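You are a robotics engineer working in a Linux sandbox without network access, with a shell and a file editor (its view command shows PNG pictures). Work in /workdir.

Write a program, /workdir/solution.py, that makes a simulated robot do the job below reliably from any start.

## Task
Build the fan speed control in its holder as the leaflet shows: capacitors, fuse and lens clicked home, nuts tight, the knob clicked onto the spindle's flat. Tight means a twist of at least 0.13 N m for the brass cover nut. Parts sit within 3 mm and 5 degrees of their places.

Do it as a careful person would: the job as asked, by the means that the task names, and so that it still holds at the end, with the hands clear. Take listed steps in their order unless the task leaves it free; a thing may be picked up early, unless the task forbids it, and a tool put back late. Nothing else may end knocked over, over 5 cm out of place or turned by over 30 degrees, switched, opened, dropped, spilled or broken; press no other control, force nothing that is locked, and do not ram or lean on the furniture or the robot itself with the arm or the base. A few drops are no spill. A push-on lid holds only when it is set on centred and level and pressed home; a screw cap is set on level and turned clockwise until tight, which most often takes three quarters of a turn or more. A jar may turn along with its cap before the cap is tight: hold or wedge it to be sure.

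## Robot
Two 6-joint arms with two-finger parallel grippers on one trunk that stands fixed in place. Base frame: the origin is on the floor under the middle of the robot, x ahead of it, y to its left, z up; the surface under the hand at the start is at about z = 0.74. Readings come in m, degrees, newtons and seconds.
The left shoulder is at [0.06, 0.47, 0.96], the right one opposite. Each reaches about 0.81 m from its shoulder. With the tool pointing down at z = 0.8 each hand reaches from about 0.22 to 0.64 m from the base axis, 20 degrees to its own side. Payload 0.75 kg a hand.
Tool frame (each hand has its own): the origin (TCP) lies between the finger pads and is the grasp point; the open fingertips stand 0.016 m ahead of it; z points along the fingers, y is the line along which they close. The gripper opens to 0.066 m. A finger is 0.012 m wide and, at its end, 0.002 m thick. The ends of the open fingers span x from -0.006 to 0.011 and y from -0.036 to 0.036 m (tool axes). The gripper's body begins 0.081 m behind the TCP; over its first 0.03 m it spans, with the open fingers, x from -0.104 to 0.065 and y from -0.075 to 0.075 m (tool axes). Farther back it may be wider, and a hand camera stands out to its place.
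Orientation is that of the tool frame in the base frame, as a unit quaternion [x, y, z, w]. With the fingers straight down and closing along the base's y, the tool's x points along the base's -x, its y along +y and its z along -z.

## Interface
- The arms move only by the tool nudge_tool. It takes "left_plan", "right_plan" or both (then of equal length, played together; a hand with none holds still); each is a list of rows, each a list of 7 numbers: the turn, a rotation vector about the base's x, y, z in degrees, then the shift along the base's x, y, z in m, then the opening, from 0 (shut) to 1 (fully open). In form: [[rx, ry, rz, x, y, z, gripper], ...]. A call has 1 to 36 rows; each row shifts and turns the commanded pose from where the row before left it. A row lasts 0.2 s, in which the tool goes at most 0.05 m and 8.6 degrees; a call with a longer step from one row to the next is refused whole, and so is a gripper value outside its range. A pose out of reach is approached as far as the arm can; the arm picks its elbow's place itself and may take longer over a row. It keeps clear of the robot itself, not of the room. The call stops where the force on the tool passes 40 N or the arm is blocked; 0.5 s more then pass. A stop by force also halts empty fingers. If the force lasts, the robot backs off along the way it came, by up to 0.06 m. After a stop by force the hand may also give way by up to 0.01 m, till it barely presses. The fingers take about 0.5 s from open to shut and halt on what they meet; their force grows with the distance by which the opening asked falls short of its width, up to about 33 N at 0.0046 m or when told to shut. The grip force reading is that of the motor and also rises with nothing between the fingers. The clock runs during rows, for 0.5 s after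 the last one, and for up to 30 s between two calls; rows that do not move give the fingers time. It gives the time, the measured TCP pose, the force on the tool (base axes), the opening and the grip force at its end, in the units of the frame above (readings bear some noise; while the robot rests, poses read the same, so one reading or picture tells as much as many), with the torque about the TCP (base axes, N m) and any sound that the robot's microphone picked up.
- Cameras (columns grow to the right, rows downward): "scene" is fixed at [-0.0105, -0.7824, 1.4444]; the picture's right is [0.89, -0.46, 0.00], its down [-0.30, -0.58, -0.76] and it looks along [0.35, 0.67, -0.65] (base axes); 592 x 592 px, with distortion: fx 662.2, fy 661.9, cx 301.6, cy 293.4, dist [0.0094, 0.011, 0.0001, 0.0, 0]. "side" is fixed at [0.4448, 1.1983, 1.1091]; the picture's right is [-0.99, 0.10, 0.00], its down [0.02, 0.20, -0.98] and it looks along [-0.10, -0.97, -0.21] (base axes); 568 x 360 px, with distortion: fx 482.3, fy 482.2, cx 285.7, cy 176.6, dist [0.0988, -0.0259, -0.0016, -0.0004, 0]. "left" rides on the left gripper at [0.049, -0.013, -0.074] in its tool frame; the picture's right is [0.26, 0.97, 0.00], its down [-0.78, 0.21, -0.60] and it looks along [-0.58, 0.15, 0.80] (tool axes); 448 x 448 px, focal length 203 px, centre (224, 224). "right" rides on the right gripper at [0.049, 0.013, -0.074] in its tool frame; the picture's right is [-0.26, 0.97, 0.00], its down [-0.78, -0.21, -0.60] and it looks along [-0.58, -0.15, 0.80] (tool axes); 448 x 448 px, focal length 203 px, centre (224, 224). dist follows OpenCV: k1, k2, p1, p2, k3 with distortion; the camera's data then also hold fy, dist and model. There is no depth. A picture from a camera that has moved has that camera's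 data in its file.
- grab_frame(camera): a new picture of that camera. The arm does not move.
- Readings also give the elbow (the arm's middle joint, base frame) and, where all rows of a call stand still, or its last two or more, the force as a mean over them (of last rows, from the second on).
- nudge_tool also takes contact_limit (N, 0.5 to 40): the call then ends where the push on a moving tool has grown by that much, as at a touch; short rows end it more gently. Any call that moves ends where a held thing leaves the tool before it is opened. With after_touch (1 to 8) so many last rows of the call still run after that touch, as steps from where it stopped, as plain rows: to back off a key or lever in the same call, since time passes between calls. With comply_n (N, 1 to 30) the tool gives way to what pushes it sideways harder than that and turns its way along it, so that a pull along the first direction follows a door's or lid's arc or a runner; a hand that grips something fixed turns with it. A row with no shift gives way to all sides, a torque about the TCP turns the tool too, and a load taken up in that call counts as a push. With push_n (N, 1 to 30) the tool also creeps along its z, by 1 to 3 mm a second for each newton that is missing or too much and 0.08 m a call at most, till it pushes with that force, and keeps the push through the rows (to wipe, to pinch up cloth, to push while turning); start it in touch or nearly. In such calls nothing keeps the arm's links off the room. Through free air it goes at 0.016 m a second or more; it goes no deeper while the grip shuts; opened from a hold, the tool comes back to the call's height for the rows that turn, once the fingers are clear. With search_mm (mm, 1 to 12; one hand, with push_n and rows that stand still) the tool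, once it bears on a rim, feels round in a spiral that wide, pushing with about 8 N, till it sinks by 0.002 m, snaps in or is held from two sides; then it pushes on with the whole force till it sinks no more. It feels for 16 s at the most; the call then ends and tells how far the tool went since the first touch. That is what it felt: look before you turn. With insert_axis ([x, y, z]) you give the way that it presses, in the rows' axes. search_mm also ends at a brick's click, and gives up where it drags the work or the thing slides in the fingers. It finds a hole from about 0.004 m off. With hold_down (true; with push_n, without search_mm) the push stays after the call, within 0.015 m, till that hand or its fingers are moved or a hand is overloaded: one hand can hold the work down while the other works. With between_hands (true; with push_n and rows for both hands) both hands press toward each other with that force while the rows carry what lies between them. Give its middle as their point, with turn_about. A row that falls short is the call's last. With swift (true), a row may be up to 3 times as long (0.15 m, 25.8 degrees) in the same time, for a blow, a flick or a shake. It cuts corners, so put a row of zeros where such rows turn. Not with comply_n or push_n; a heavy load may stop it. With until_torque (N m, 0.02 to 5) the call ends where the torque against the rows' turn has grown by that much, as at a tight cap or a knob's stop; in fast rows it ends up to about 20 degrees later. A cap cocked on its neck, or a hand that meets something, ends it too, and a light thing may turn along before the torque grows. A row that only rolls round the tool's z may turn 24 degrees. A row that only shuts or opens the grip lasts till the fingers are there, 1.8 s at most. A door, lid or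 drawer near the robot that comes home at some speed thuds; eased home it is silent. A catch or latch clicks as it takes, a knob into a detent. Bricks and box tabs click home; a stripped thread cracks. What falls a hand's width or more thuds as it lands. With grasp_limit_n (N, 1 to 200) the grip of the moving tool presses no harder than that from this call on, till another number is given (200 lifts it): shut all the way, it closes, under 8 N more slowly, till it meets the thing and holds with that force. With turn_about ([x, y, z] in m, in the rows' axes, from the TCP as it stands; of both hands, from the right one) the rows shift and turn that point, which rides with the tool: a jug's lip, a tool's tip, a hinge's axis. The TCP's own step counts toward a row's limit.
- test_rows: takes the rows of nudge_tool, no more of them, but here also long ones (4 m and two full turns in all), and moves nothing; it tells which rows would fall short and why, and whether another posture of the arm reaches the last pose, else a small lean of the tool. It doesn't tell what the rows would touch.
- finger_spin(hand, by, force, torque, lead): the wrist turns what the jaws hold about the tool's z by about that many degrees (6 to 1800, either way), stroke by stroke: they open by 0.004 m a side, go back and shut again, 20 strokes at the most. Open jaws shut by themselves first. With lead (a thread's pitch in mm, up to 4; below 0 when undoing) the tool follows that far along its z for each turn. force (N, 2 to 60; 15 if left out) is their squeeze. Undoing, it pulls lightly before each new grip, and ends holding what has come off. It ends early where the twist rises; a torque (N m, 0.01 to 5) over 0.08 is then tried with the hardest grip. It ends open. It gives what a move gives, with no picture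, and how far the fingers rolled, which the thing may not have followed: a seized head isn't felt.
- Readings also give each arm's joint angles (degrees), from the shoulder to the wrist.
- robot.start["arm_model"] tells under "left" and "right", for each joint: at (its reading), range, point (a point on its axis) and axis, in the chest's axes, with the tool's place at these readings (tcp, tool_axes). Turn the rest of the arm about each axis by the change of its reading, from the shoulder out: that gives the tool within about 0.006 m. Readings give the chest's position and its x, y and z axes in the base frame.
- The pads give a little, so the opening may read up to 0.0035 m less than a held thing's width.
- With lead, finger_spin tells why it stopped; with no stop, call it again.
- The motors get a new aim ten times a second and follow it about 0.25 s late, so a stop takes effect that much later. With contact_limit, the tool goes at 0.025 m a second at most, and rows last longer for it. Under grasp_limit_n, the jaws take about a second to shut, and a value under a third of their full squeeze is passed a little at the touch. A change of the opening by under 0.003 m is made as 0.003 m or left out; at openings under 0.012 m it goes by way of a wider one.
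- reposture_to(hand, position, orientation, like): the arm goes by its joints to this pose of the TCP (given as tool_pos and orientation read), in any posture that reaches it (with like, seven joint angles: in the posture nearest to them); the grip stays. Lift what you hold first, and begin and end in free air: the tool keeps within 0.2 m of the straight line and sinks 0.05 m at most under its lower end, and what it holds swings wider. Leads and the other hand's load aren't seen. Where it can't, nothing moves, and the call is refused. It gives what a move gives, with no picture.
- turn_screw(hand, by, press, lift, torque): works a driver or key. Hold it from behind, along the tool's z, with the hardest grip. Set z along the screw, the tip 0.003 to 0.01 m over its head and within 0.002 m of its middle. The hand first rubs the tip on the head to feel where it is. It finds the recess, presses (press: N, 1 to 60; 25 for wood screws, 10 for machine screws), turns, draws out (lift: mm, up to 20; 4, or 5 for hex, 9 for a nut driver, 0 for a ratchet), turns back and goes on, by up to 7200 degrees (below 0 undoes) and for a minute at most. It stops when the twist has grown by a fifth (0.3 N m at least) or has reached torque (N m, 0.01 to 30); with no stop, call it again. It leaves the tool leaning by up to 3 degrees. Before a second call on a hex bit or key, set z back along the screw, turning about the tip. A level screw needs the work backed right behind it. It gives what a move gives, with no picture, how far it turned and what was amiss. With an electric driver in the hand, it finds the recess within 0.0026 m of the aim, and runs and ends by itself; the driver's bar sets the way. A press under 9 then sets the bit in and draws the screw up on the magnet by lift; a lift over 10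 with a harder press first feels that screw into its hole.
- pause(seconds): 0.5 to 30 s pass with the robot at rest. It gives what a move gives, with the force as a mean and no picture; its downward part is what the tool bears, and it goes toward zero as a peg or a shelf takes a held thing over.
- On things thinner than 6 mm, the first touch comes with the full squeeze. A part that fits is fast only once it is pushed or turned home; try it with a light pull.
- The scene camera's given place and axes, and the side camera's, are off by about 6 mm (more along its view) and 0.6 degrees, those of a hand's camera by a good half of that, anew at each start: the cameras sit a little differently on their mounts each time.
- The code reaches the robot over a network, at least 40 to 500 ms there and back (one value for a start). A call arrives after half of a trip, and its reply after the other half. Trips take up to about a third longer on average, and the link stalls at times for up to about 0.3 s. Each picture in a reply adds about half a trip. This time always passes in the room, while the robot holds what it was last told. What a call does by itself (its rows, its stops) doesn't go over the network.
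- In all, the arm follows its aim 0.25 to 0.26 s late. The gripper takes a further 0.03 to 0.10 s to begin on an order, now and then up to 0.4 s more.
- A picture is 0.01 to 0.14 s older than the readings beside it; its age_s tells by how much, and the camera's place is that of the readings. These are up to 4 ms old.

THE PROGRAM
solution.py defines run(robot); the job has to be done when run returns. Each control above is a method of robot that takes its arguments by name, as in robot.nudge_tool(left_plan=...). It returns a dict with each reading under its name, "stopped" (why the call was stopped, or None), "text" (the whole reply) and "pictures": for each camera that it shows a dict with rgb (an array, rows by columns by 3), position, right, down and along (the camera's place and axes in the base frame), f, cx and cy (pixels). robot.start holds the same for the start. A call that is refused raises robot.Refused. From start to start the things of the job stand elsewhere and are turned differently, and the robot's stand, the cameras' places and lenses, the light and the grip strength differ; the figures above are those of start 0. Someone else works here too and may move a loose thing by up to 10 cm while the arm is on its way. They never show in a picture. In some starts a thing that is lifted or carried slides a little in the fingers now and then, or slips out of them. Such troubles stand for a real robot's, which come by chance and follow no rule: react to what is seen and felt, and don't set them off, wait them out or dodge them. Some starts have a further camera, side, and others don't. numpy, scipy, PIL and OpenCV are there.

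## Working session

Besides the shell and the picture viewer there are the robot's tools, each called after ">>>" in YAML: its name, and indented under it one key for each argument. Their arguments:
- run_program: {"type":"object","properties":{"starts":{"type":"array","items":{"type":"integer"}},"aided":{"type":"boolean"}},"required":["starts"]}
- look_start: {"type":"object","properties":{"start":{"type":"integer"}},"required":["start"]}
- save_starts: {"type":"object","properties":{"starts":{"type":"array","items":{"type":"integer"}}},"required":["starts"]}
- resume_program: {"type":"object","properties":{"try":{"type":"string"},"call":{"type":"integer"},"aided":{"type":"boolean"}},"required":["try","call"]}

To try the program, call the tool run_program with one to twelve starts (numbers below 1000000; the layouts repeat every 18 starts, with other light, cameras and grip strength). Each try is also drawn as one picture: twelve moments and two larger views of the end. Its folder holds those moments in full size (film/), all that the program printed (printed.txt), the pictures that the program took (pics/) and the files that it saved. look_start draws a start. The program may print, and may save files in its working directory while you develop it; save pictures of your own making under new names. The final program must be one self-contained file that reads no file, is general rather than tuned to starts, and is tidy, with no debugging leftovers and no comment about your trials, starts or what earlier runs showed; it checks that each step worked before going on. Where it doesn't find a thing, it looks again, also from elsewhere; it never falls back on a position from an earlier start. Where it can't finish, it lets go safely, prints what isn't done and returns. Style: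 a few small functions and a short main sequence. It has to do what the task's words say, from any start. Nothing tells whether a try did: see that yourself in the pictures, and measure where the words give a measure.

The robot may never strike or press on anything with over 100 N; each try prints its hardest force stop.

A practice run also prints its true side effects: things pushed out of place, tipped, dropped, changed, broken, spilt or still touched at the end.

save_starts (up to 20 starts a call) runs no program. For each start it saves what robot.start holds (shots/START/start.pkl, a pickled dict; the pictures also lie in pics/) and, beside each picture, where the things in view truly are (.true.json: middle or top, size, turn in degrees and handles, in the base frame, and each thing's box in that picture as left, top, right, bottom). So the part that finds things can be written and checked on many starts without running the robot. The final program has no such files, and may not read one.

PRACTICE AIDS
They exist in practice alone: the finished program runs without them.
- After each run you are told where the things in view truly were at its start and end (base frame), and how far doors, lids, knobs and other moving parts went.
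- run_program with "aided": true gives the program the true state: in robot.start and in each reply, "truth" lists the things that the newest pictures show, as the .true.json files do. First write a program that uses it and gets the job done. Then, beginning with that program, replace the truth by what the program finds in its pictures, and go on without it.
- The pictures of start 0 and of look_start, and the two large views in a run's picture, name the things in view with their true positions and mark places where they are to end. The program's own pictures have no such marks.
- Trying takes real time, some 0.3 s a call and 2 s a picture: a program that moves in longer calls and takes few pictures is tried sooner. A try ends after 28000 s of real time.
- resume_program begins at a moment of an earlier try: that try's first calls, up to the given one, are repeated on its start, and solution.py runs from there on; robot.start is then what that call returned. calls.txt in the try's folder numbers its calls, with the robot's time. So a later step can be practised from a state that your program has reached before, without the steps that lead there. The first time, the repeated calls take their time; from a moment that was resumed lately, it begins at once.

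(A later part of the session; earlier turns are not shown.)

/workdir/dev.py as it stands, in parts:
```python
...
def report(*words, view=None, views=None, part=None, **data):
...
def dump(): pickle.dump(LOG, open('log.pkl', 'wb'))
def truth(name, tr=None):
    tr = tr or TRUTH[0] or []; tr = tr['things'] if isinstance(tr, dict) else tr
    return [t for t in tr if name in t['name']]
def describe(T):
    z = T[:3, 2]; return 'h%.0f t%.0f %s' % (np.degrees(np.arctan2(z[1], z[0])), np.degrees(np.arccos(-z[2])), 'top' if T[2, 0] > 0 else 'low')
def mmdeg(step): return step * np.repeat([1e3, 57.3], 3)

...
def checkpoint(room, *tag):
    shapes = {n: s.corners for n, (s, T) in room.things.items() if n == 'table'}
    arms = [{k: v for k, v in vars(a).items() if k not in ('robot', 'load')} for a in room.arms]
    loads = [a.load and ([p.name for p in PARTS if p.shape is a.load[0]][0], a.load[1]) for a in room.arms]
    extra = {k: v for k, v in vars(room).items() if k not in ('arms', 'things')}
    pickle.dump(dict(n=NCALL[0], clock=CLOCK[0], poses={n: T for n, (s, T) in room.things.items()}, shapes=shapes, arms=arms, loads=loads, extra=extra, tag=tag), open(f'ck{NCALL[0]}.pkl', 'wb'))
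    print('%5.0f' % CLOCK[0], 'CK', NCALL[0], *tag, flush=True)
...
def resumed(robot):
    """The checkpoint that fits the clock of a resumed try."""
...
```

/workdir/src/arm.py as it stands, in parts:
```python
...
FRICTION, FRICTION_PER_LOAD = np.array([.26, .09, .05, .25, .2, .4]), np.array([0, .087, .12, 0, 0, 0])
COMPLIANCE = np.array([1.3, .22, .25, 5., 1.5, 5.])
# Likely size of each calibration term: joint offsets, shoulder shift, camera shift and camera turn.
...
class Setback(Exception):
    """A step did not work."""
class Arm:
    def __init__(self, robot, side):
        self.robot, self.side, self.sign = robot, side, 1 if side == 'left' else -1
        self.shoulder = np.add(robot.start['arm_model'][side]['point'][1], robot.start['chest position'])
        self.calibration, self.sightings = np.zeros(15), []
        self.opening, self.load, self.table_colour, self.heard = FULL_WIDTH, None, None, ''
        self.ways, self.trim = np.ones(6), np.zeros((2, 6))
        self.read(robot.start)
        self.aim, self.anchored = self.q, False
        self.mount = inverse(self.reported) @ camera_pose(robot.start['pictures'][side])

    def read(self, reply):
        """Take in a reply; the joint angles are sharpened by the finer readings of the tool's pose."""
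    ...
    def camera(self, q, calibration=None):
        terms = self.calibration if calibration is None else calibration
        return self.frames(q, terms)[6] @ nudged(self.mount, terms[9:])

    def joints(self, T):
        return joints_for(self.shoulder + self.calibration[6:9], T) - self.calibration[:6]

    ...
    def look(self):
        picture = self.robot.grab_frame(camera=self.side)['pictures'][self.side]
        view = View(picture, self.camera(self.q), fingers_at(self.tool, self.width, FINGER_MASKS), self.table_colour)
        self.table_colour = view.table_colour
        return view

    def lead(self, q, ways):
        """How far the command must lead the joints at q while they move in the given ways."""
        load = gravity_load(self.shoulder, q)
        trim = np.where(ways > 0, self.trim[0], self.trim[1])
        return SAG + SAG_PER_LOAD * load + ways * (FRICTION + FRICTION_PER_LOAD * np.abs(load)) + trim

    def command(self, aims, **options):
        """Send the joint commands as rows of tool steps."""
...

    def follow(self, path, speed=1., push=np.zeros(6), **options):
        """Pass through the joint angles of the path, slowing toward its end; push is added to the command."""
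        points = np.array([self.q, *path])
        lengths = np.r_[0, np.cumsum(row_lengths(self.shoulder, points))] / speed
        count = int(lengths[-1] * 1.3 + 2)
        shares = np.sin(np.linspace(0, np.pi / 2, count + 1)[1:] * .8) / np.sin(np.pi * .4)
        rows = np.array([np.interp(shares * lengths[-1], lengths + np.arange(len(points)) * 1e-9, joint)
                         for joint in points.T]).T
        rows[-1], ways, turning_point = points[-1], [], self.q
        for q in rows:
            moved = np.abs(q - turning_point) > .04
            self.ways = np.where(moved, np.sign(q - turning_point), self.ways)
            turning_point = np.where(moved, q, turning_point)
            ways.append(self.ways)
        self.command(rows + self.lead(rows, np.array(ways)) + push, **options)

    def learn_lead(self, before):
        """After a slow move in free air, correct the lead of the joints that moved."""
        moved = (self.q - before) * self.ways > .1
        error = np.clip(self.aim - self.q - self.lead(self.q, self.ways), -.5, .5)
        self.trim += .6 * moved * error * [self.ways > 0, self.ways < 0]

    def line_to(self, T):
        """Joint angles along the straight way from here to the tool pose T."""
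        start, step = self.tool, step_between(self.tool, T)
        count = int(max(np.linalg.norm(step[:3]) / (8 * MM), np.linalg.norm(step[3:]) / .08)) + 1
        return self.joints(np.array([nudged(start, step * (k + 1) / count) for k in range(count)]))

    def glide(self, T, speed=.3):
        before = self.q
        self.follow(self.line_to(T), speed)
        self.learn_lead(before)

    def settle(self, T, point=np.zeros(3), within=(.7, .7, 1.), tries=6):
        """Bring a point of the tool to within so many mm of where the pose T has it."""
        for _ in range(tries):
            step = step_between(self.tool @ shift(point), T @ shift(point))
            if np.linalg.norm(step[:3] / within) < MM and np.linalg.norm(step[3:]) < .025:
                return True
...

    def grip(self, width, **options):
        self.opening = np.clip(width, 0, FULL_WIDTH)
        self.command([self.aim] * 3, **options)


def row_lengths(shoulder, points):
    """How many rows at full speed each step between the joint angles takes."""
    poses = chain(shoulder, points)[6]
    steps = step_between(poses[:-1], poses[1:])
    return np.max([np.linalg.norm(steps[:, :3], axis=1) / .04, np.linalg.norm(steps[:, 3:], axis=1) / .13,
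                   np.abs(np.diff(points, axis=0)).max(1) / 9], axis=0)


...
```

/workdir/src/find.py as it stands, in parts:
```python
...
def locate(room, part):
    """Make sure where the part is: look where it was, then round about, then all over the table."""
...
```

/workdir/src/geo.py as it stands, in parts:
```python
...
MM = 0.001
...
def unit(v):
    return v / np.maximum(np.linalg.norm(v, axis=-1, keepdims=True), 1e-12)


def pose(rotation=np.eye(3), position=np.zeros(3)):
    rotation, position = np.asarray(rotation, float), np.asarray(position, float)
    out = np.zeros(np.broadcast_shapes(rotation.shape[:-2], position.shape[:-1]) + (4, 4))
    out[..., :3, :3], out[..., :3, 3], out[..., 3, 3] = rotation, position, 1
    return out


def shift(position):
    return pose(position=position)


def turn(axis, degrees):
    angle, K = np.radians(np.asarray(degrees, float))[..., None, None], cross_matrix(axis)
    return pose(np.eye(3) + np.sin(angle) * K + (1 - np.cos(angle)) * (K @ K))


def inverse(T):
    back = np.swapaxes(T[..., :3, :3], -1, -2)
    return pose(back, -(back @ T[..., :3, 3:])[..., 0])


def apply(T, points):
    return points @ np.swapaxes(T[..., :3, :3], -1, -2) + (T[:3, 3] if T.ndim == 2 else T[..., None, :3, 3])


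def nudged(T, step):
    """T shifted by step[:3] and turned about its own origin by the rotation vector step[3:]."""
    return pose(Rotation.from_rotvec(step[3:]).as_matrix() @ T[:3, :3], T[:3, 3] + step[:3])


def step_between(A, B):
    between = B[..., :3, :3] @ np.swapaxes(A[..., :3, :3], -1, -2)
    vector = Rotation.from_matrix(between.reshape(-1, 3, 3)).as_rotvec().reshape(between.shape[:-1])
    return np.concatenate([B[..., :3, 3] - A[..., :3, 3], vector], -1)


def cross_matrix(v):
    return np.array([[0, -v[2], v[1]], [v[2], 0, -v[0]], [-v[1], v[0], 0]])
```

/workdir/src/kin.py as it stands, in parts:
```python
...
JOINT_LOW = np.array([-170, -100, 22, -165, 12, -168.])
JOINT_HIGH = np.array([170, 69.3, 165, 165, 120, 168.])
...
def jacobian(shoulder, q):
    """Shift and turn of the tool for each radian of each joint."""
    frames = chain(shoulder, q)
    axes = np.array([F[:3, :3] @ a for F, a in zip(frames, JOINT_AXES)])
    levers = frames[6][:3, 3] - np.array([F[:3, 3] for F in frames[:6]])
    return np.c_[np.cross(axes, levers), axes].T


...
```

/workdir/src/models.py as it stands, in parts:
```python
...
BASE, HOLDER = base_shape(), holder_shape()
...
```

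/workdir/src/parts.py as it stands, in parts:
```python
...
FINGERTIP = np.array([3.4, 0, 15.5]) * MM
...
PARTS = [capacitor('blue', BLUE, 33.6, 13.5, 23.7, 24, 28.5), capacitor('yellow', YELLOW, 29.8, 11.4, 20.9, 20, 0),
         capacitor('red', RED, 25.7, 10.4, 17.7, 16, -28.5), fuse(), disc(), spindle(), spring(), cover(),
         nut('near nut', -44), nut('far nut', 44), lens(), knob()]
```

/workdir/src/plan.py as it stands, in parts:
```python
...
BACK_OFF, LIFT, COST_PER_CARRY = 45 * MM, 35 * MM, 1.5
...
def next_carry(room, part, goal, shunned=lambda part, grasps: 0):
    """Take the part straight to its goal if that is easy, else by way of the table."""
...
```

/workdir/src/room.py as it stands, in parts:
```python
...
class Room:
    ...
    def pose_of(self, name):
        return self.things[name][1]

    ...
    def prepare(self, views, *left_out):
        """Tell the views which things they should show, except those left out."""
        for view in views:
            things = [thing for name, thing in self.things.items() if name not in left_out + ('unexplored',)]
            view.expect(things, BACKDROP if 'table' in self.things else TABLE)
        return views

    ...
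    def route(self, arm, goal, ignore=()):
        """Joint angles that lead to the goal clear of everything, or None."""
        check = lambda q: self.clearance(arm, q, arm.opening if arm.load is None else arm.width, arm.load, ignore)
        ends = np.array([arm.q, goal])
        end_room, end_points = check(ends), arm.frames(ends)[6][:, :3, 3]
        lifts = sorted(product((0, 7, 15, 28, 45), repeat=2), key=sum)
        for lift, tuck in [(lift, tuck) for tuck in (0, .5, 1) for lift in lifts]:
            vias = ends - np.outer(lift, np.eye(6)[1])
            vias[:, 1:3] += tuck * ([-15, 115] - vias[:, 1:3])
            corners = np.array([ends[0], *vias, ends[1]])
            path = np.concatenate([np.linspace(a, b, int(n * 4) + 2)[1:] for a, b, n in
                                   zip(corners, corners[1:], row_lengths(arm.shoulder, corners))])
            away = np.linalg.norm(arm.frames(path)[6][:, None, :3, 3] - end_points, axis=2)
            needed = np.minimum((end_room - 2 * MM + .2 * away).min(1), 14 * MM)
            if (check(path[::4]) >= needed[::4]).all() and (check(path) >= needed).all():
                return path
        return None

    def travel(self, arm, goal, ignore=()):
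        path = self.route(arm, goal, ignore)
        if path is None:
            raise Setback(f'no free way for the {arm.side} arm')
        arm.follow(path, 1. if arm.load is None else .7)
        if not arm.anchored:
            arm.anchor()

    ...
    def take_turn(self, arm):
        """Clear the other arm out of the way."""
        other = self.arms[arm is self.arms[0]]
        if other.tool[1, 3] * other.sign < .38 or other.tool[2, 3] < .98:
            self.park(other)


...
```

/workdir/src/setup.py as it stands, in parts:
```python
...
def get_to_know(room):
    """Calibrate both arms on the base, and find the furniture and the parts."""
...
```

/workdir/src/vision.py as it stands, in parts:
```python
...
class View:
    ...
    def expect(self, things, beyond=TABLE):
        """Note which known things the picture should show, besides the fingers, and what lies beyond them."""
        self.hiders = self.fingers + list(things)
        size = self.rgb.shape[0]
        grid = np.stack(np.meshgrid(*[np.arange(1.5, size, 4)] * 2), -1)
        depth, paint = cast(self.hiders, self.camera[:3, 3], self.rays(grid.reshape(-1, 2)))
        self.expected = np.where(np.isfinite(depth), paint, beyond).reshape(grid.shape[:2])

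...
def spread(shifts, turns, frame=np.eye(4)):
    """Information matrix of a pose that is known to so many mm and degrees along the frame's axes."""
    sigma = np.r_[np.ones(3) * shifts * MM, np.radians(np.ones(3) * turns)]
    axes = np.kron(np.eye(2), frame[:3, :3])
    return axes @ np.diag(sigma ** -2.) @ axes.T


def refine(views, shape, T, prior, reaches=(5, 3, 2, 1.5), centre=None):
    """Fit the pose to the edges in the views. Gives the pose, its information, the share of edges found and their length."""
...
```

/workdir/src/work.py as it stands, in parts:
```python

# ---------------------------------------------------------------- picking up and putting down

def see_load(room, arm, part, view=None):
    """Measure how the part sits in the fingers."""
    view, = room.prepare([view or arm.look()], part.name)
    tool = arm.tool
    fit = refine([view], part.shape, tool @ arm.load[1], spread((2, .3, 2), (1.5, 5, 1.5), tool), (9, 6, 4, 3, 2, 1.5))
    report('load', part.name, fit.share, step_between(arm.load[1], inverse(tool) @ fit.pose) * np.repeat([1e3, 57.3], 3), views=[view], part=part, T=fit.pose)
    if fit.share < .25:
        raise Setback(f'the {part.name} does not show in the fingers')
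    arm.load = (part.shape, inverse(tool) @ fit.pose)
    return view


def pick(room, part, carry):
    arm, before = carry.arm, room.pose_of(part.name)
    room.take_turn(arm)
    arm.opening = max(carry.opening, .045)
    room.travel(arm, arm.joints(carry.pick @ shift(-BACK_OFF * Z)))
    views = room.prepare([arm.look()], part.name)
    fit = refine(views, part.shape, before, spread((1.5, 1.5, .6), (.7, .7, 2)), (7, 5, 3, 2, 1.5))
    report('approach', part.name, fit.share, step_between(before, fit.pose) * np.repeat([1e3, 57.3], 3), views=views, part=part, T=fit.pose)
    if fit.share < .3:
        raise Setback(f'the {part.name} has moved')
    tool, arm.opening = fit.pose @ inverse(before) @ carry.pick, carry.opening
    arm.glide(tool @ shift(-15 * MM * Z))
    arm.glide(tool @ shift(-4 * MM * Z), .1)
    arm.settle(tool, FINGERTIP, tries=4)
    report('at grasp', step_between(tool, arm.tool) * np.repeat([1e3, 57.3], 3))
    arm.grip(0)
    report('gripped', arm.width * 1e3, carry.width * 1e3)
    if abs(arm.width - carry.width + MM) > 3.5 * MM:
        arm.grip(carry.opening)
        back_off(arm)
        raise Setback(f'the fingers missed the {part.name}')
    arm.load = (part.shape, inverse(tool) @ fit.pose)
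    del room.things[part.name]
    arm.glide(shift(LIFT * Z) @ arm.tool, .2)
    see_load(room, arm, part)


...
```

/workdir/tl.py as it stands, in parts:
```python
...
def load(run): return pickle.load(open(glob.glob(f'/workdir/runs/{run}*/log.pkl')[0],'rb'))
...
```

```bash
cd /workdir && python - <<'EOF'
import re
def sub(f,a,b,n=1):
    s=open(f).read(); assert a in s,(f,a); open(f,'w').write(s.replace(a,b,n))
def cut(f,a,b,new=''):
    s=open(f).read(); i=s.index(a); j=s.index(b,i); open(f,'w').write(s[:i]+new+s[j:])
f='src/arm.py'
sub(f,"COMPLIANCE = np.array([1.3, .22, .25, 5., 1.5, 5.])","COMPLIANCE = np.array([1.3, .22, .25, .6, .6, 4.])  # degrees for each N m")
sub(f,"self.ways, self.trim = np.ones(6), np.zeros((2, 6))\n        self.read(robot.start)\n        self.aim, self.anchored = self.q, False","self.read(robot.start)\n        self.aim, self.ways, self.anchored = self.q, np.ones(6), False")
sub(f,"        trim = np.where(ways > 0, self.trim[0], self.trim[1])\n","")
sub(f,"np.abs(load)) + trim","np.abs(load))")
sub(f,"def follow(self, path, speed=1., push=np.zeros(6), **options):","def follow(self, path, speed=1.):")
sub(f,"slowing toward its end; push is added to the command.","slowing toward its end.")
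sub(f,"np.array(ways)) + push, **options)","np.array(ways)))")
cut(f,"    def learn_lead(","    def line_to(")
cut(f,"    def glide(","    def grip(",'''    def glide(self, T, speed=.3):
        self.follow(self.line_to(T), speed)

    def slope(self, point):
        """Shift of a point of the tool, and its turn, for each radian of each joint."""
        slope = jacobian(self.shoulder, self.q + self.calibration[:6])
        slope[:3] -= cross_matrix(self.tool[:3, :3] @ point) @ slope[3:]
        return slope

''')
sub(f,"def row_lengths(",'''class Stroke:
    """A short straight way in to a tool pose. Gone again from the same side it ends alike, despite the joints'
    friction, so the aim can be corrected by what a point of the tool missed."""

    LENGTH = 11 * MM

    def __init__(self, arm, T, back, point):
        self.arm, self.point, self.q = arm, point, arm.joints(T)
        self.line = arm.joints(shift(self.LENGTH * back) @ T) - self.q
        self.out = np.copysign(np.maximum(np.abs(self.line), [0, 0, 0, .7, .7, 0]), self.line)
        self.out[np.abs(self.out) < .25] = 0
        arm.follow([*arm.line_to(shift(self.LENGTH * back) @ T)[:-1], self.q + self.out], .3)
        self.depth = None

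    def aims(self, offsets, way):
        self.arm.ways = np.where(self.out, way * np.sign(self.out), self.arm.ways)
        return self.q + offsets + self.arm.lead(self.q, self.arm.ways)

    def go(self, depth=0., force=np.zeros(3)):
        """Draw back, unless already there, and come in; then on by the depth, and press with the force."""
        rows = [] if self.depth is None else list(self.aims(np.outer([.3, .7, 1, 1], self.out), 1))
        rows += list(self.aims(np.outer([.75, .52, .33, .18, .07, 0], self.out), -1))
        self.depth = 0.
        self.press(depth, force, rows)

    def press(self, depth, force, rows=()):
        """From where the last stroke ended go on to this depth, and bring the force at the point to this one."""
        depths = np.linspace(self.depth, depth, int(abs(depth - self.depth) / MM) + 2)[1:]
        rows = [*rows, *self.aims(-np.outer(depths / self.LENGTH, self.line), -1)]
        push = COMPLIANCE * (force @ self.arm.slope(self.point)[:3])
        if self.depth == depth and len(rows) == 1:
            rows = list(np.linspace(self.arm.aim, rows[0] + push, 6)[1:])
        else:
            rows += list(rows[-1] + np.outer([.3, .6, 1], push)) if push.any() else []
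        self.depth = depth
        self.arm.command(rows + rows[-1:] * 2)

    def miss(self, T):
        return step_between(self.arm.tool @ shift(self.point), T @ shift(self.point))

    def correct(self, step):
        """Move the aim by this step; joints that take no part in the stroke move only if they must."""
        weight = np.repeat([1 / (.15 * MM), 1 / .01], 3)
        slope, cost = np.radians(self.arm.slope(self.point)) * weight[:, None], np.where(self.out, .3, 4.)
        for _ in range(2):
            move = np.linalg.solve(slope.T @ slope + np.diag(cost ** 2), slope.T @ (step * weight))
            stuck = (self.out == 0) & (np.abs(move) < .2)
            cost[stuck] = 1e3
        self.arm.ways = np.where((self.out == 0) & ~stuck, np.sign(move), self.arm.ways)
        self.q = self.q + move

    def reach(self, T, within, tries=4):
        """Repeat the stroke till the point ends within so many mm of where the pose T has it."""
        for k in range(tries):
            self.go()
            miss = self.miss(T)
            report('stroke', mmdeg(miss))
            near = np.linalg.norm(miss[:3] / within) < MM and np.linalg.norm(miss[3:]) < .025
            self.correct(miss * (.4 if near else .7 if k else 1))
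            if near:
                break


def row_lengths(''')
sub('src/room.py',"        ends = np.array([arm.q, goal])\n","        ends = np.array([arm.q, goal])\n        if not ((JOINT_LOW - 3 < goal) & (goal < JOINT_HIGH + [3, .5, 3, 3, 3, 3])).all():\n            return None\n")
open('src/work.py','w').write('''

# ---------------------------------------------------------------- picking up and putting down

def see_load(room, arm, part, fresh=False):
    """Check how the part sits in the fingers; what is known of that is only given up for a much better match."""
    view, = room.prepare([arm.look()], part.name)
    tool = arm.tool
    held = tool @ arm.load[1]
    sight = unit(apply(held, part.shape.middle) - view.camera[:3, 3])
    across = unit(np.cross(tool[:3, 1], sight))
    frame = pose(np.c_[across, tool[:3, 1], np.cross(across, tool[:3, 1])])
    kept = refine([view], part.shape, held, spread(.01, .01), (1.5,))
    shifted = refine([view], part.shape, held, spread((2, .3, .01), (.5, .01, .5), frame), (12, 8, 5, 3, 2, 1.5))
    turned = max((refine([view], part.shape, nudged(held, np.r_[drop * MM * Z, np.radians(lean) * tool[:3, 1]]),
                         spread((3, .3, 3), (1, 8, 1), frame), (9, 6, 4, 2, 1.5))
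                  for drop, lean in ((0, 0), (-5, 0), (0, 15), (0, -15))), key=lambda fit: fit.share)
    fits = (kept, shifted, turned)
    choice = np.argmax([fit.share - doubt for fit, doubt in zip(fits, (0, 0 if fresh else .1, .17))])
    report('load', part.name, choice, np.array([f.share for f in fits]), mmdeg(step_between(arm.load[1], inverse(tool) @ fits[choice].pose)), views=[view], part=part, T=fits[choice].pose, held=held)
    if fits[choice].share < .25:
        raise Setback(f'the {part.name} does not show in the fingers')
    arm.load = (part.shape, inverse(tool) @ fits[choice].pose)
    return view


def pick(room, part, carry):
    arm, before = carry.arm, room.pose_of(part.name)
    room.take_turn(arm)
    arm.opening = max(carry.opening, .045)
    room.travel(arm, arm.joints(carry.pick @ shift(-BACK_OFF * Z)))
    views = room.prepare([arm.look()], part.name)
    fit = refine(views, part.shape, before, spread((1.5, 1.5, .3), (.1, .1, 2)), (7, 5, 3, 2, 1.5))
    report('approach', part.name, fit.share, mmdeg(step_between(before, fit.pose)), views=views, part=part, T=fit.pose)
    if fit.share < .3:
        raise Setback(f'the {part.name} has moved')
    tool, arm.opening = fit.pose @ inverse(before) @ carry.pick, carry.opening
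    Stroke(arm, tool, -tool[:3, 2], FINGERTIP).reach(tool, 1.1, 3)
    arm.grip(0)
    report('gripped', arm.width * 1e3, carry.width * 1e3)
    if abs(arm.width - carry.width + MM) > 3.5 * MM:
        arm.grip(carry.opening)
        back_off(arm)
        raise Setback(f'the fingers missed the {part.name}')
    off = step_between(shift(FINGERTIP), inverse(arm.tool) @ tool @ shift(FINGERTIP)) * [1, 0, 1, 0, 1, 0]
    arm.load = (part.shape, nudged(shift(FINGERTIP), off) @ inverse(carry.grasp @ shift(FINGERTIP)))
    del room.things[part.name]
    arm.glide(shift(LIFT * Z) @ arm.tool, .2)
    see_load(room, arm, part, fresh=True)


def back_off(arm):
    arm.glide(arm.tool @ shift(-BACK_OFF * Z), .25)


def let_go(room, arm, part):
    room.things[part.name] = (part.shape, arm.tool @ arm.load[1])
    arm.load = None
    arm.grip(arm.width + 6.5 * MM)
    back_off(arm)


def put(room, arm, part, target):
    """Set the part down on the table."""
    room.travel(arm, arm.joints(shift(25 * MM * Z) @ target @ inverse(arm.load[1])))
    see_load(room, arm, part)
    tool = shift(3 * MM * Z) @ target @ inverse(arm.load[1])
    stroke = Stroke(arm, tool, Z, apply(arm.load[1], part.shape.middle))
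    stroke.reach(tool, 2, 1)
    stroke.go(4 * MM)
    report('put', mmdeg(step_between(target, arm.tool @ arm.load[1])))
    let_go(room, arm, part)


# ---------------------------------------------------------------- fitting

HOVER = 2.5 * MM
FEELERS = [np.zeros(3)] * 2 + [radius * MM * turn(Z, angle)[:3, 0] for radius, angle in
                               zip(np.linspace(.7, 2.4, 18), np.arange(18) * 137.5)]


def see_assembly(room, view):
    """The base's pose as this picture has it, judged by the cover once that is on."""
    name, shape = ('cover', room.things['cover'][0]) if 'cover' in room.fitted else ('base', BASE)
    others = [thing for key, thing in room.things.items() if key != name]
    view.expect(others + [(shape, tool @ T) for tool, (shape, T) in [(arm.tool, arm.load) for arm in room.arms if arm.load]]
                + [(HOLDER, room.pose_of('base'))])
    fit = refine([view], shape, room.pose_of(name), spread((1.2, 1.2, .2), (.05, .05, .4)), (6, 4, 3, 2, 1.5))
    report('assembly', fit.share, mmdeg(step_between(room.pose_of(name), fit.pose)), views=[view], shape=name, T=fit.pose)
    return fit.pose if fit.share > .3 else room.pose_of(name)


def height_over(arm, home):
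    return (arm.tool @ arm.load[1])[2, 3] - home[2, 3]


def feel_in(room, arm, part, place):
    """Lower the part lightly, again and again round its place, till it sinks in. Gives the stroke and its home."""
    above = lambda home: shift((part.entry + HOVER) * Z) @ home @ inverse(arm.load[1])
    room.travel(arm, arm.joints(shift(Stroke.LENGTH * Z) @ above(room.pose_of('base') @ place)))
    home = see_assembly(room, see_load(room, arm, part)) @ place
    stroke = Stroke(arm, above(home), Z, arm.load[1][:3, 3])
    stroke.reach(above(home), (1, 1, 1.5), 2)
    home = see_assembly(room, see_load(room, arm, part)) @ place
    stroke.correct(stroke.miss(above(home)) * .6)
    stroke.reach(above(home), (.6, .6, 1.2))
    checkpoint(room, 'hover', part.name)
    for feeler, following in zip(FEELERS, FEELERS[1:]):
        stroke.go(HOVER + 3.5 * MM, -2.5 * Z)
        miss = stroke.miss(shift(feeler) @ above(home)) * [1, 1, 0, 0, 0, 0]
        report('peck', feeler[:2] * 1e3, mmdeg(step_between(home, arm.tool @ arm.load[1])), arm.force)
        if height_over(arm, home) < part.entry - 2 * MM:
            return stroke, home
        stroke.correct(.5 * miss + np.r_[following - feeler, 0, 0, 0])
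    raise Setback(f'the {part.name} does not go in')
''')
EOF
cat > tmp/e13.py <<'EOF'
def seat2(room, arm, part, place):
    stroke, home = feel_in(room, arm, part, place)
    off = lambda: mmdeg(step_between(home, arm.tool @ arm.load[1]))
    depth = part.entry + HOVER
    stroke.press(depth, -2 * Z); report('lowered', off(), arm.force)
    arm.heard = ''
    for F in ((5, 8, 11, 14, 18, 22) if part.press else (4, 8)):
        stroke.press(depth, -F * Z); report('press', F, off(), arm.force)
        if 'snap' in arm.heard: break
    stroke.press(depth, 0 * Z); report('eased', off())
    see_load(room, arm, part)
    let_go(room, arm, part)
    room.fitted.add(part.name)
    v = arm.look()
    report('after', [(t['centre'], t['yaw'], t['tilt']) for t in truth({'contact disc': 'disc'}.get(part.name, part.name.split()[0] + ('' if ' ' not in part.name else ' film'))) + truth('control base')], view=v)
def run(robot):
    t0 = time.time()
    got = resumed(robot)
    room = got[0] if got else Room(robot)
    try:
        if not got: get_to_know(room); print('real', time.time() - t0); checkpoint(room, 'known')
        for part in PARTS[:8]:
            if part.name in room.fitted: continue
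            try:
                for n in range(4):
                    locate(room, part)
                    c = next_carry(room, part, room.pose_of('base') @ part.place)
                    report('carry', part.name, c.arm.side, c.width * 1e3, describe(c.pick), describe(c.target @ c.grasp), c.last)
                    pick(room, part, c)
                    if c.last:
                        seat2(room, c.arm, part, inverse(room.pose_of('base')) @ c.target); break
                    put(room, c.arm, part, c.target)
            except Setback as e:
                report('SETBACK', str(e))
                if any(a.load for a in room.arms): break
            checkpoint(room, 'done', part.name)
    except Exception: traceback.print_exc(file=__import__('sys').stdout)
    finally:
        dump(); print('real', time.time() - t0)
    print(' ' * 2500)
EOF
./mk dev.py tmp/e13.py; cat sim.py
```

```text
1646 solution.py
from ds import *
import json
class Fake:
    def __init__(s,k): s.start=pickle.load(open(f'/workdir/shots/{k}/start.pkl','rb'))
KEY={'blue capacitor':'blue film','yellow capacitor':'yellow film','red capacitor':'red film','fuse':'fuse','contact disc':'disc','spindle':'spindle','spring':'spring','cover':'cream','near nut':'nut','far nut':'nut','lens':'lens','knob':'knob'}
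def layout(k,rng):
    room=Room(Fake(k)); tr=truths(k)
    get=lambda n:[t for t in tr if n in t['name']]
    b=get('control base')[0]['centre']; room.things['base']=(FIXTURE,shift([*b[:2],BASE_Z]))
    l=get('leaflet')
    if l: l=l[0]['centre']; room.things['leaflet']=(LEAFLET,shift([l[0]-.062,l[1],.74]))
    room.things['wall']=(WALL,shift([b[0]+.09,0,.74]))
    t=get('board')[0]; room.things['tray']=(TRAY,shift([*t['centre'][:2],TRAY_Z])@turn(Z,t['yaw']+90))
    g=CHART; room.inland=np.minimum(g[...,0]-b[0]+.17,np.minimum(g[...,1]-b[1]+.55,.55-g[...,1]))
    for p in PARTS:
        ts=get(KEY[p.name]); 
        if len(ts)<=(p.name=='far nut'): continue
        t=ts[p.name=='far nut']
        z=.752 if t['foot_top_z'][0]>.749 else .74
        rest=p.rests[0] if (t['tilt']>60)==(p.rests[0][2,2]<.5) or len(p.rests)==1 else p.rests[1]
        yaw=t['yaw']+90+180*rng.integers(2) if p.name=='cover' else rng.uniform(0,360)
        c=np.r_[t['centre'][:2],z]
        for n in range(300):
            T=p.resting(turn(Z,yaw)@rest,c+np.r_[rng.normal(size=2)*n*1e-4,0])
            if min(sh.distance(apply(inverse(U)@T,p.shape.skin_points)).min() for sh,U in room.things.values())>-2e-4: break
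        room.things[p.name]=(p.shape,T)
    return room
def describe(T):
    z=T[:3,2]; return 'h%.0f t%.0f %s'%(np.degrees(np.arctan2(z[1],z[0])),np.degrees(np.arccos(-z[2])),'top' if T[2,0]>0 else 'low')
```

```bash
cd /workdir && wc -l src/*.py dev.py tmp/e13.py && cat src/geo.py src/kin.py src/solid.py
```

```text
  218 src/arm.py
  236 src/find.py
   59 src/geo.py
   60 src/kin.py
   55 src/models.py
  129 src/parts.py
  118 src/plan.py
   96 src/room.py
  153 src/setup.py
  115 src/solid.py
  163 src/vision.py
  115 src/work.py
   89 dev.py
   40 tmp/e13.py
 1646 total
from collections import namedtuple
from contextlib import contextmanager
from functools import cached_property
from itertools import product

import numpy as np
import cv2
from scipy.optimize import least_squares
from scipy.spatial import ConvexHull
from scipy.spatial.transform import Rotation

MM = 0.001
X, Y, Z = np.eye(3)


# ---------------------------------------------------------------- poses (4 x 4, single or stacked)

def unit(v):
    return v / np.maximum(np.linalg.norm(v, axis=-1, keepdims=True), 1e-12)


def pose(rotation=np.eye(3), position=np.zeros(3)):
    rotation, position = np.asarray(rotation, float), np.asarray(position, float)
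    out = np.zeros(np.broadcast_shapes(rotation.shape[:-2], position.shape[:-1]) + (4, 4))
    out[..., :3, :3], out[..., :3, 3], out[..., 3, 3] = rotation, position, 1
    return out


def shift(position):
    return pose(position=position)


def turn(axis, degrees):
    angle, K = np.radians(np.asarray(degrees, float))[..., None, None], cross_matrix(axis)
    return pose(np.eye(3) + np.sin(angle) * K + (1 - np.cos(angle)) * (K @ K))


def inverse(T):
    back = np.swapaxes(T[..., :3, :3], -1, -2)
    return pose(back, -(back @ T[..., :3, 3:])[..., 0])


def apply(T, points):
    return points @ np.swapaxes(T[..., :3, :3], -1, -2) + (T[:3, 3] if T.ndim == 2 else T[..., None, :3, 3])


def nudged(T, step):
    """T shifted by step[:3] and turned about its own origin by the rotation vector step[3:]."""
    return pose(Rotation.from_rotvec(step[3:]).as_matrix() @ T[:3, :3], T[:3, 3] + step[:3])


def step_between(A, B):
    between = B[..., :3, :3] @ np.swapaxes(A[..., :3, :3], -1, -2)
    vector = Rotation.from_matrix(between.reshape(-1, 3, 3)).as_rotvec().reshape(between.shape[:-1])
    return np.concatenate([B[..., :3, 3] - A[..., :3, 3], vector], -1)


def cross_matrix(v):
    return np.array([[0, -v[2], v[1]], [v[2], 0, -v[0]], [-v[1], v[0], 0]])


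# ---------------------------------------------------------------- arm kinematics

UPPER_ARM, FOREARM, HAND = np.array([0.0595, 0, 0.3]), 0.3, 0.1997
JOINT_AXES = (Z, Y, Y, Z, Y, Z)
JOINT_LOW = np.array([-170, -100, 22, -165, 12, -168.])
JOINT_HIGH = np.array([170, 69.3, 165, 165, 120, 168.])


def chain(shoulder, q):
    """Frames of the six joints and of the tool at joint angles q (degrees)."""
    links = (shoulder, 0 * Z, UPPER_ARM, FOREARM * Z, 0 * Z, 0 * Z)
    T, frames = np.eye(4), []
    for k in range(6):
        T = T @ shift(links[k]) @ turn(JOINT_AXES[k], q[..., k])
        frames.append(T)
    return frames + [T @ shift(HAND * Z)]


def jacobian(shoulder, q):
    """Shift and turn of the tool for each radian of each joint."""
    frames = chain(shoulder, q)
    axes = np.array([F[:3, :3] @ a for F, a in zip(frames, JOINT_AXES)])
    levers = frames[6][:3, 3] - np.array([F[:3, 3] for F in frames[:6]])
    return np.c_[np.cross(axes, levers), axes].T


def joints_for(shoulder, T):
    """Joint angles (elbow up, wrist bent down) that give the tool poses T."""
    wrist = T[..., :3, 3] - HAND * T[..., :3, 2] - shoulder
    span, upper = np.linalg.norm(wrist, axis=-1), np.linalg.norm(UPPER_ARM)
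    bend = np.arccos(np.clip((span ** 2 - upper ** 2 - FOREARM ** 2) / (2 * upper * FOREARM), -1, 1))
    crank = np.arctan2(UPPER_ARM[0], UPPER_ARM[2])
    lean = np.arccos(wrist[..., 2] / span) - np.arctan2(FOREARM * np.sin(bend), upper + FOREARM * np.cos(bend))
    q0, q1, q2 = np.degrees([np.arctan2(wrist[..., 1], wrist[..., 0]), lean - crank, bend + crank])
    R = inverse(turn(Z, q0) @ turn(Y, q1 + q2)) @ T
    q3, q4, q5 = np.degrees([np.arctan2(R[..., 1, 2], R[..., 0, 2]), np.arccos(np.clip(R[..., 2, 2], -1, 1)),
                             np.arctan2(R[..., 2, 1], -R[..., 2, 0])])
    return np.stack([q0, q1, q2, q3, q4, q5], -1)


def joint_margin(q):
    return np.minimum(q - JOINT_LOW, JOINT_HIGH - q).min(-1)


def hand_pose(position, heading=0., tilt=0., flip=0.):
    """Tool pose whose fingers point down, tilted toward the heading; flip 180 puts the camera on top."""
    return shift(position) @ turn(Z, heading) @ turn(Y, 180 - np.asarray(tilt, float)) @ turn(Z, flip)


def gravity_load(shoulder, q):
    """Torque (N m) of the arm's own weight on each joint."""
    frames, load = chain(shoulder, q), np.zeros(np.shape(q))
    for link, centre, mass in ((1, (.02, 0, .2), .8), (2, (0, 0, .17), .75), (5, (-.01, 0, .07), .9)):
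        point = (frames[link] @ np.r_[centre, 1])[..., :3]
        for k in range(6 if link == 5 else link + 1):
            moment = np.cross(point - frames[k][..., :3, 3], -9.81 * mass * Z)
            load[..., k] += (moment * (frames[k][..., :3, :3] @ JOINT_AXES[k])).sum(-1)
    return load


# ---------------------------------------------------------------- shapes made of convex solids (given in mm)

class Solid:
    """A convex solid with one paint, its face planes and points along its edges."""

    def __init__(self, corners, paint, spacing=1.5):
        corners = np.asarray(corners, float) * MM
        hull = ConvexHull(corners)
        self.paint, self.corners = paint, corners[hull.vertices]
        self.planes, face = np.unique(hull.equations.round(9), axis=0, return_inverse=True)
        self.middle = (corners.min(0) + corners.max(0)) / 2
        self.radius = np.linalg.norm(corners - self.middle, axis=1).max()
        rows = []
        for i, k in np.argwhere(face[hull.neighbors] > face[:, None]):
            a, b = corners[np.delete(hull.simplices[i], k)]
            length = np.linalg.norm(b - a)
            count = max(1, round(length / (spacing * MM)))
            normals = self.planes[[face[i], face[hull.neighbors[i, k]]], :3].ravel()
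            rows += [np.r_[a + (b - a) * (n + .5) / count, (b - a) / count, normals]
                     for n in range(count) if length > .2 * MM]
        self.edges = np.reshape(rows, (-1, 4, 3))


def block(x, y, z, paint, spacing=1.5):
    return Solid([(a, b, c) for a in x for b in y for c in z], paint, spacing)


def lathe(profile, paint, at=(0, 0), sides=24):
    """A solid of revolution about z from (radius, height) pairs."""
    angles = np.arange(sides) * 2 * np.pi / sides
    ring = np.c_[np.cos(angles), np.sin(angles)] * (1 + 3.3 / sides ** 2)
    return Solid([(*(point * r + at), z) for r, z in profile for point in ring], paint)


def rod(radius, z, paint, at=(0, 0), sides=24):
    return lathe([(radius, z[0]), (radius, z[1])], paint, at, sides)


class Shape:
    def __init__(self, solids):
        self.solids = solids
        self.edges = np.concatenate([s.edges for s in solids])
        self.owner = np.concatenate([np.full(len(s.edges), k) for k, s in enumerate(solids)])
        self.corners = np.concatenate([s.corners for s in solids])
        self.middles = np.array([s.middle for s in solids])
        self.radii = np.array([s.radius for s in solids])
        self.low, self.high = self.corners.min(0), self.corners.max(0)
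        self.middle = (self.low + self.high) / 2

    def distance(self, points, far=.03):
        """About how far the points lie outside the shape; infinite for those farther than far from its box."""
        distance = np.full(points.shape[:-1], np.inf)
        beyond = np.maximum(self.low - points, points - self.high)
        near = (beyond[..., 0] < far) & (beyond[..., 1] < far) & (beyond[..., 2] < far)
        if near.any():
            inner = np.float32(np.c_[points[near], np.ones(near.sum())].T)
            distance[near] = np.min([(np.float32(solid.planes) @ inner).max(0) for solid in self.solids], 0)
        return distance

    @cached_property
    def patches(self):
        """Small pieces that make up the outer surface: their middles, normals times areas, and paints."""
        random, rows = np.random.default_rng(0), []
        area = np.prod(np.sort(self.high - self.low)[1:]) / 110
        for solid in self.solids:
            triangles = solid.corners[ConvexHull(solid.corners).simplices]
            normals = np.cross(triangles[:, 1] - triangles[:, 0], triangles[:, 2] - triangles[:, 0]) / 2
            normals *= np.sign(((triangles[:, 0] - solid.corners.mean(0)) * normals).sum(1))[:, None]
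            areas = np.cumsum(np.linalg.norm(normals, axis=1))
            count = max(12, int(areas[-1] / area))
            picks = np.searchsorted(areas, (np.arange(count) + .5) / count * areas[-1])
            points = (random.dirichlet(np.ones(3), count)[:, None] @ triangles[picks])[:, 0]
            rows.append(np.c_[points, unit(normals[picks]) * areas[-1] / count, np.full(count, solid.paint)])
        rows = np.concatenate(rows)
        rows = rows[self.distance(rows[:, :3] + unit(rows[:, 3:6]) * .2 * MM) > .1 * MM]
        return rows[:, :3], rows[:, 3:6], rows[:, 6].astype(int)

    def skin(self, spacing):
        """Points about so many mm apart all over the shape's surface."""
        points = [self.corners]
        for solid in self.solids:
            for triangle in solid.corners[ConvexHull(solid.corners).simplices]:
                n = int(np.ptp(triangle, axis=0).max() / (spacing * MM) * 2) + 1
                points.append(np.array([(i, j, n - i - j) for i in range(n + 1) for j in range(n + 1 - i)]) @ triangle / n)
        points = np.concatenate(points)
        return points[np.unique(np.round(points / (spacing * MM)), axis=0, return_index=True)[1]]

    @cached_property
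    def skin_points(self):
        return self.skin(max(3, (self.high - self.low).max() / MM / 16))

    def outline(self, eye):
        """Mask of the edge points that show as an edge from the point eye."""
        point, _, one, two = self.edges.transpose(1, 0, 2)
        faces_one, faces_two = ((eye - point) * one).sum(1) > 0, ((eye - point) * two).sum(1) > 0
        return (faces_one != faces_two) | (faces_one & ((one * two).sum(1) < .8))


def cast(scene, eye, rays):
    """Distance to, and paint of, the first thing that each ray meets in a list of (shape, pose)."""
    depth, paint = np.full(len(rays), np.inf), np.full(len(rays), -1)
    for shape, T in scene:
        origin, ways = (eye - T[:3, 3]) @ T[:3, :3], rays @ T[:3, :3]
        offset = shape.middles - origin
        near = (offset ** 2).sum(1) - np.maximum(ways @ offset.T, 0) ** 2 < shape.radii ** 2
        for k in np.flatnonzero(near.any(0)):
            solid, index = shape.solids[k], np.flatnonzero(near[:, k])
            slope = ways[index] @ solid.planes[:, :3].T + 1e-15
            t = -(solid.planes[:, :3] @ origin + solid.planes[:, 3]) / slope
            enter, leave = np.where(slope < 0, t, 0).max(1), np.where(slope > 0, t, np.inf).min(1)
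            hit = (enter < leave) & (enter < depth[index])
            depth[index[hit]], paint[index[hit]] = enter[hit], solid.paint
    return depth, paint
```

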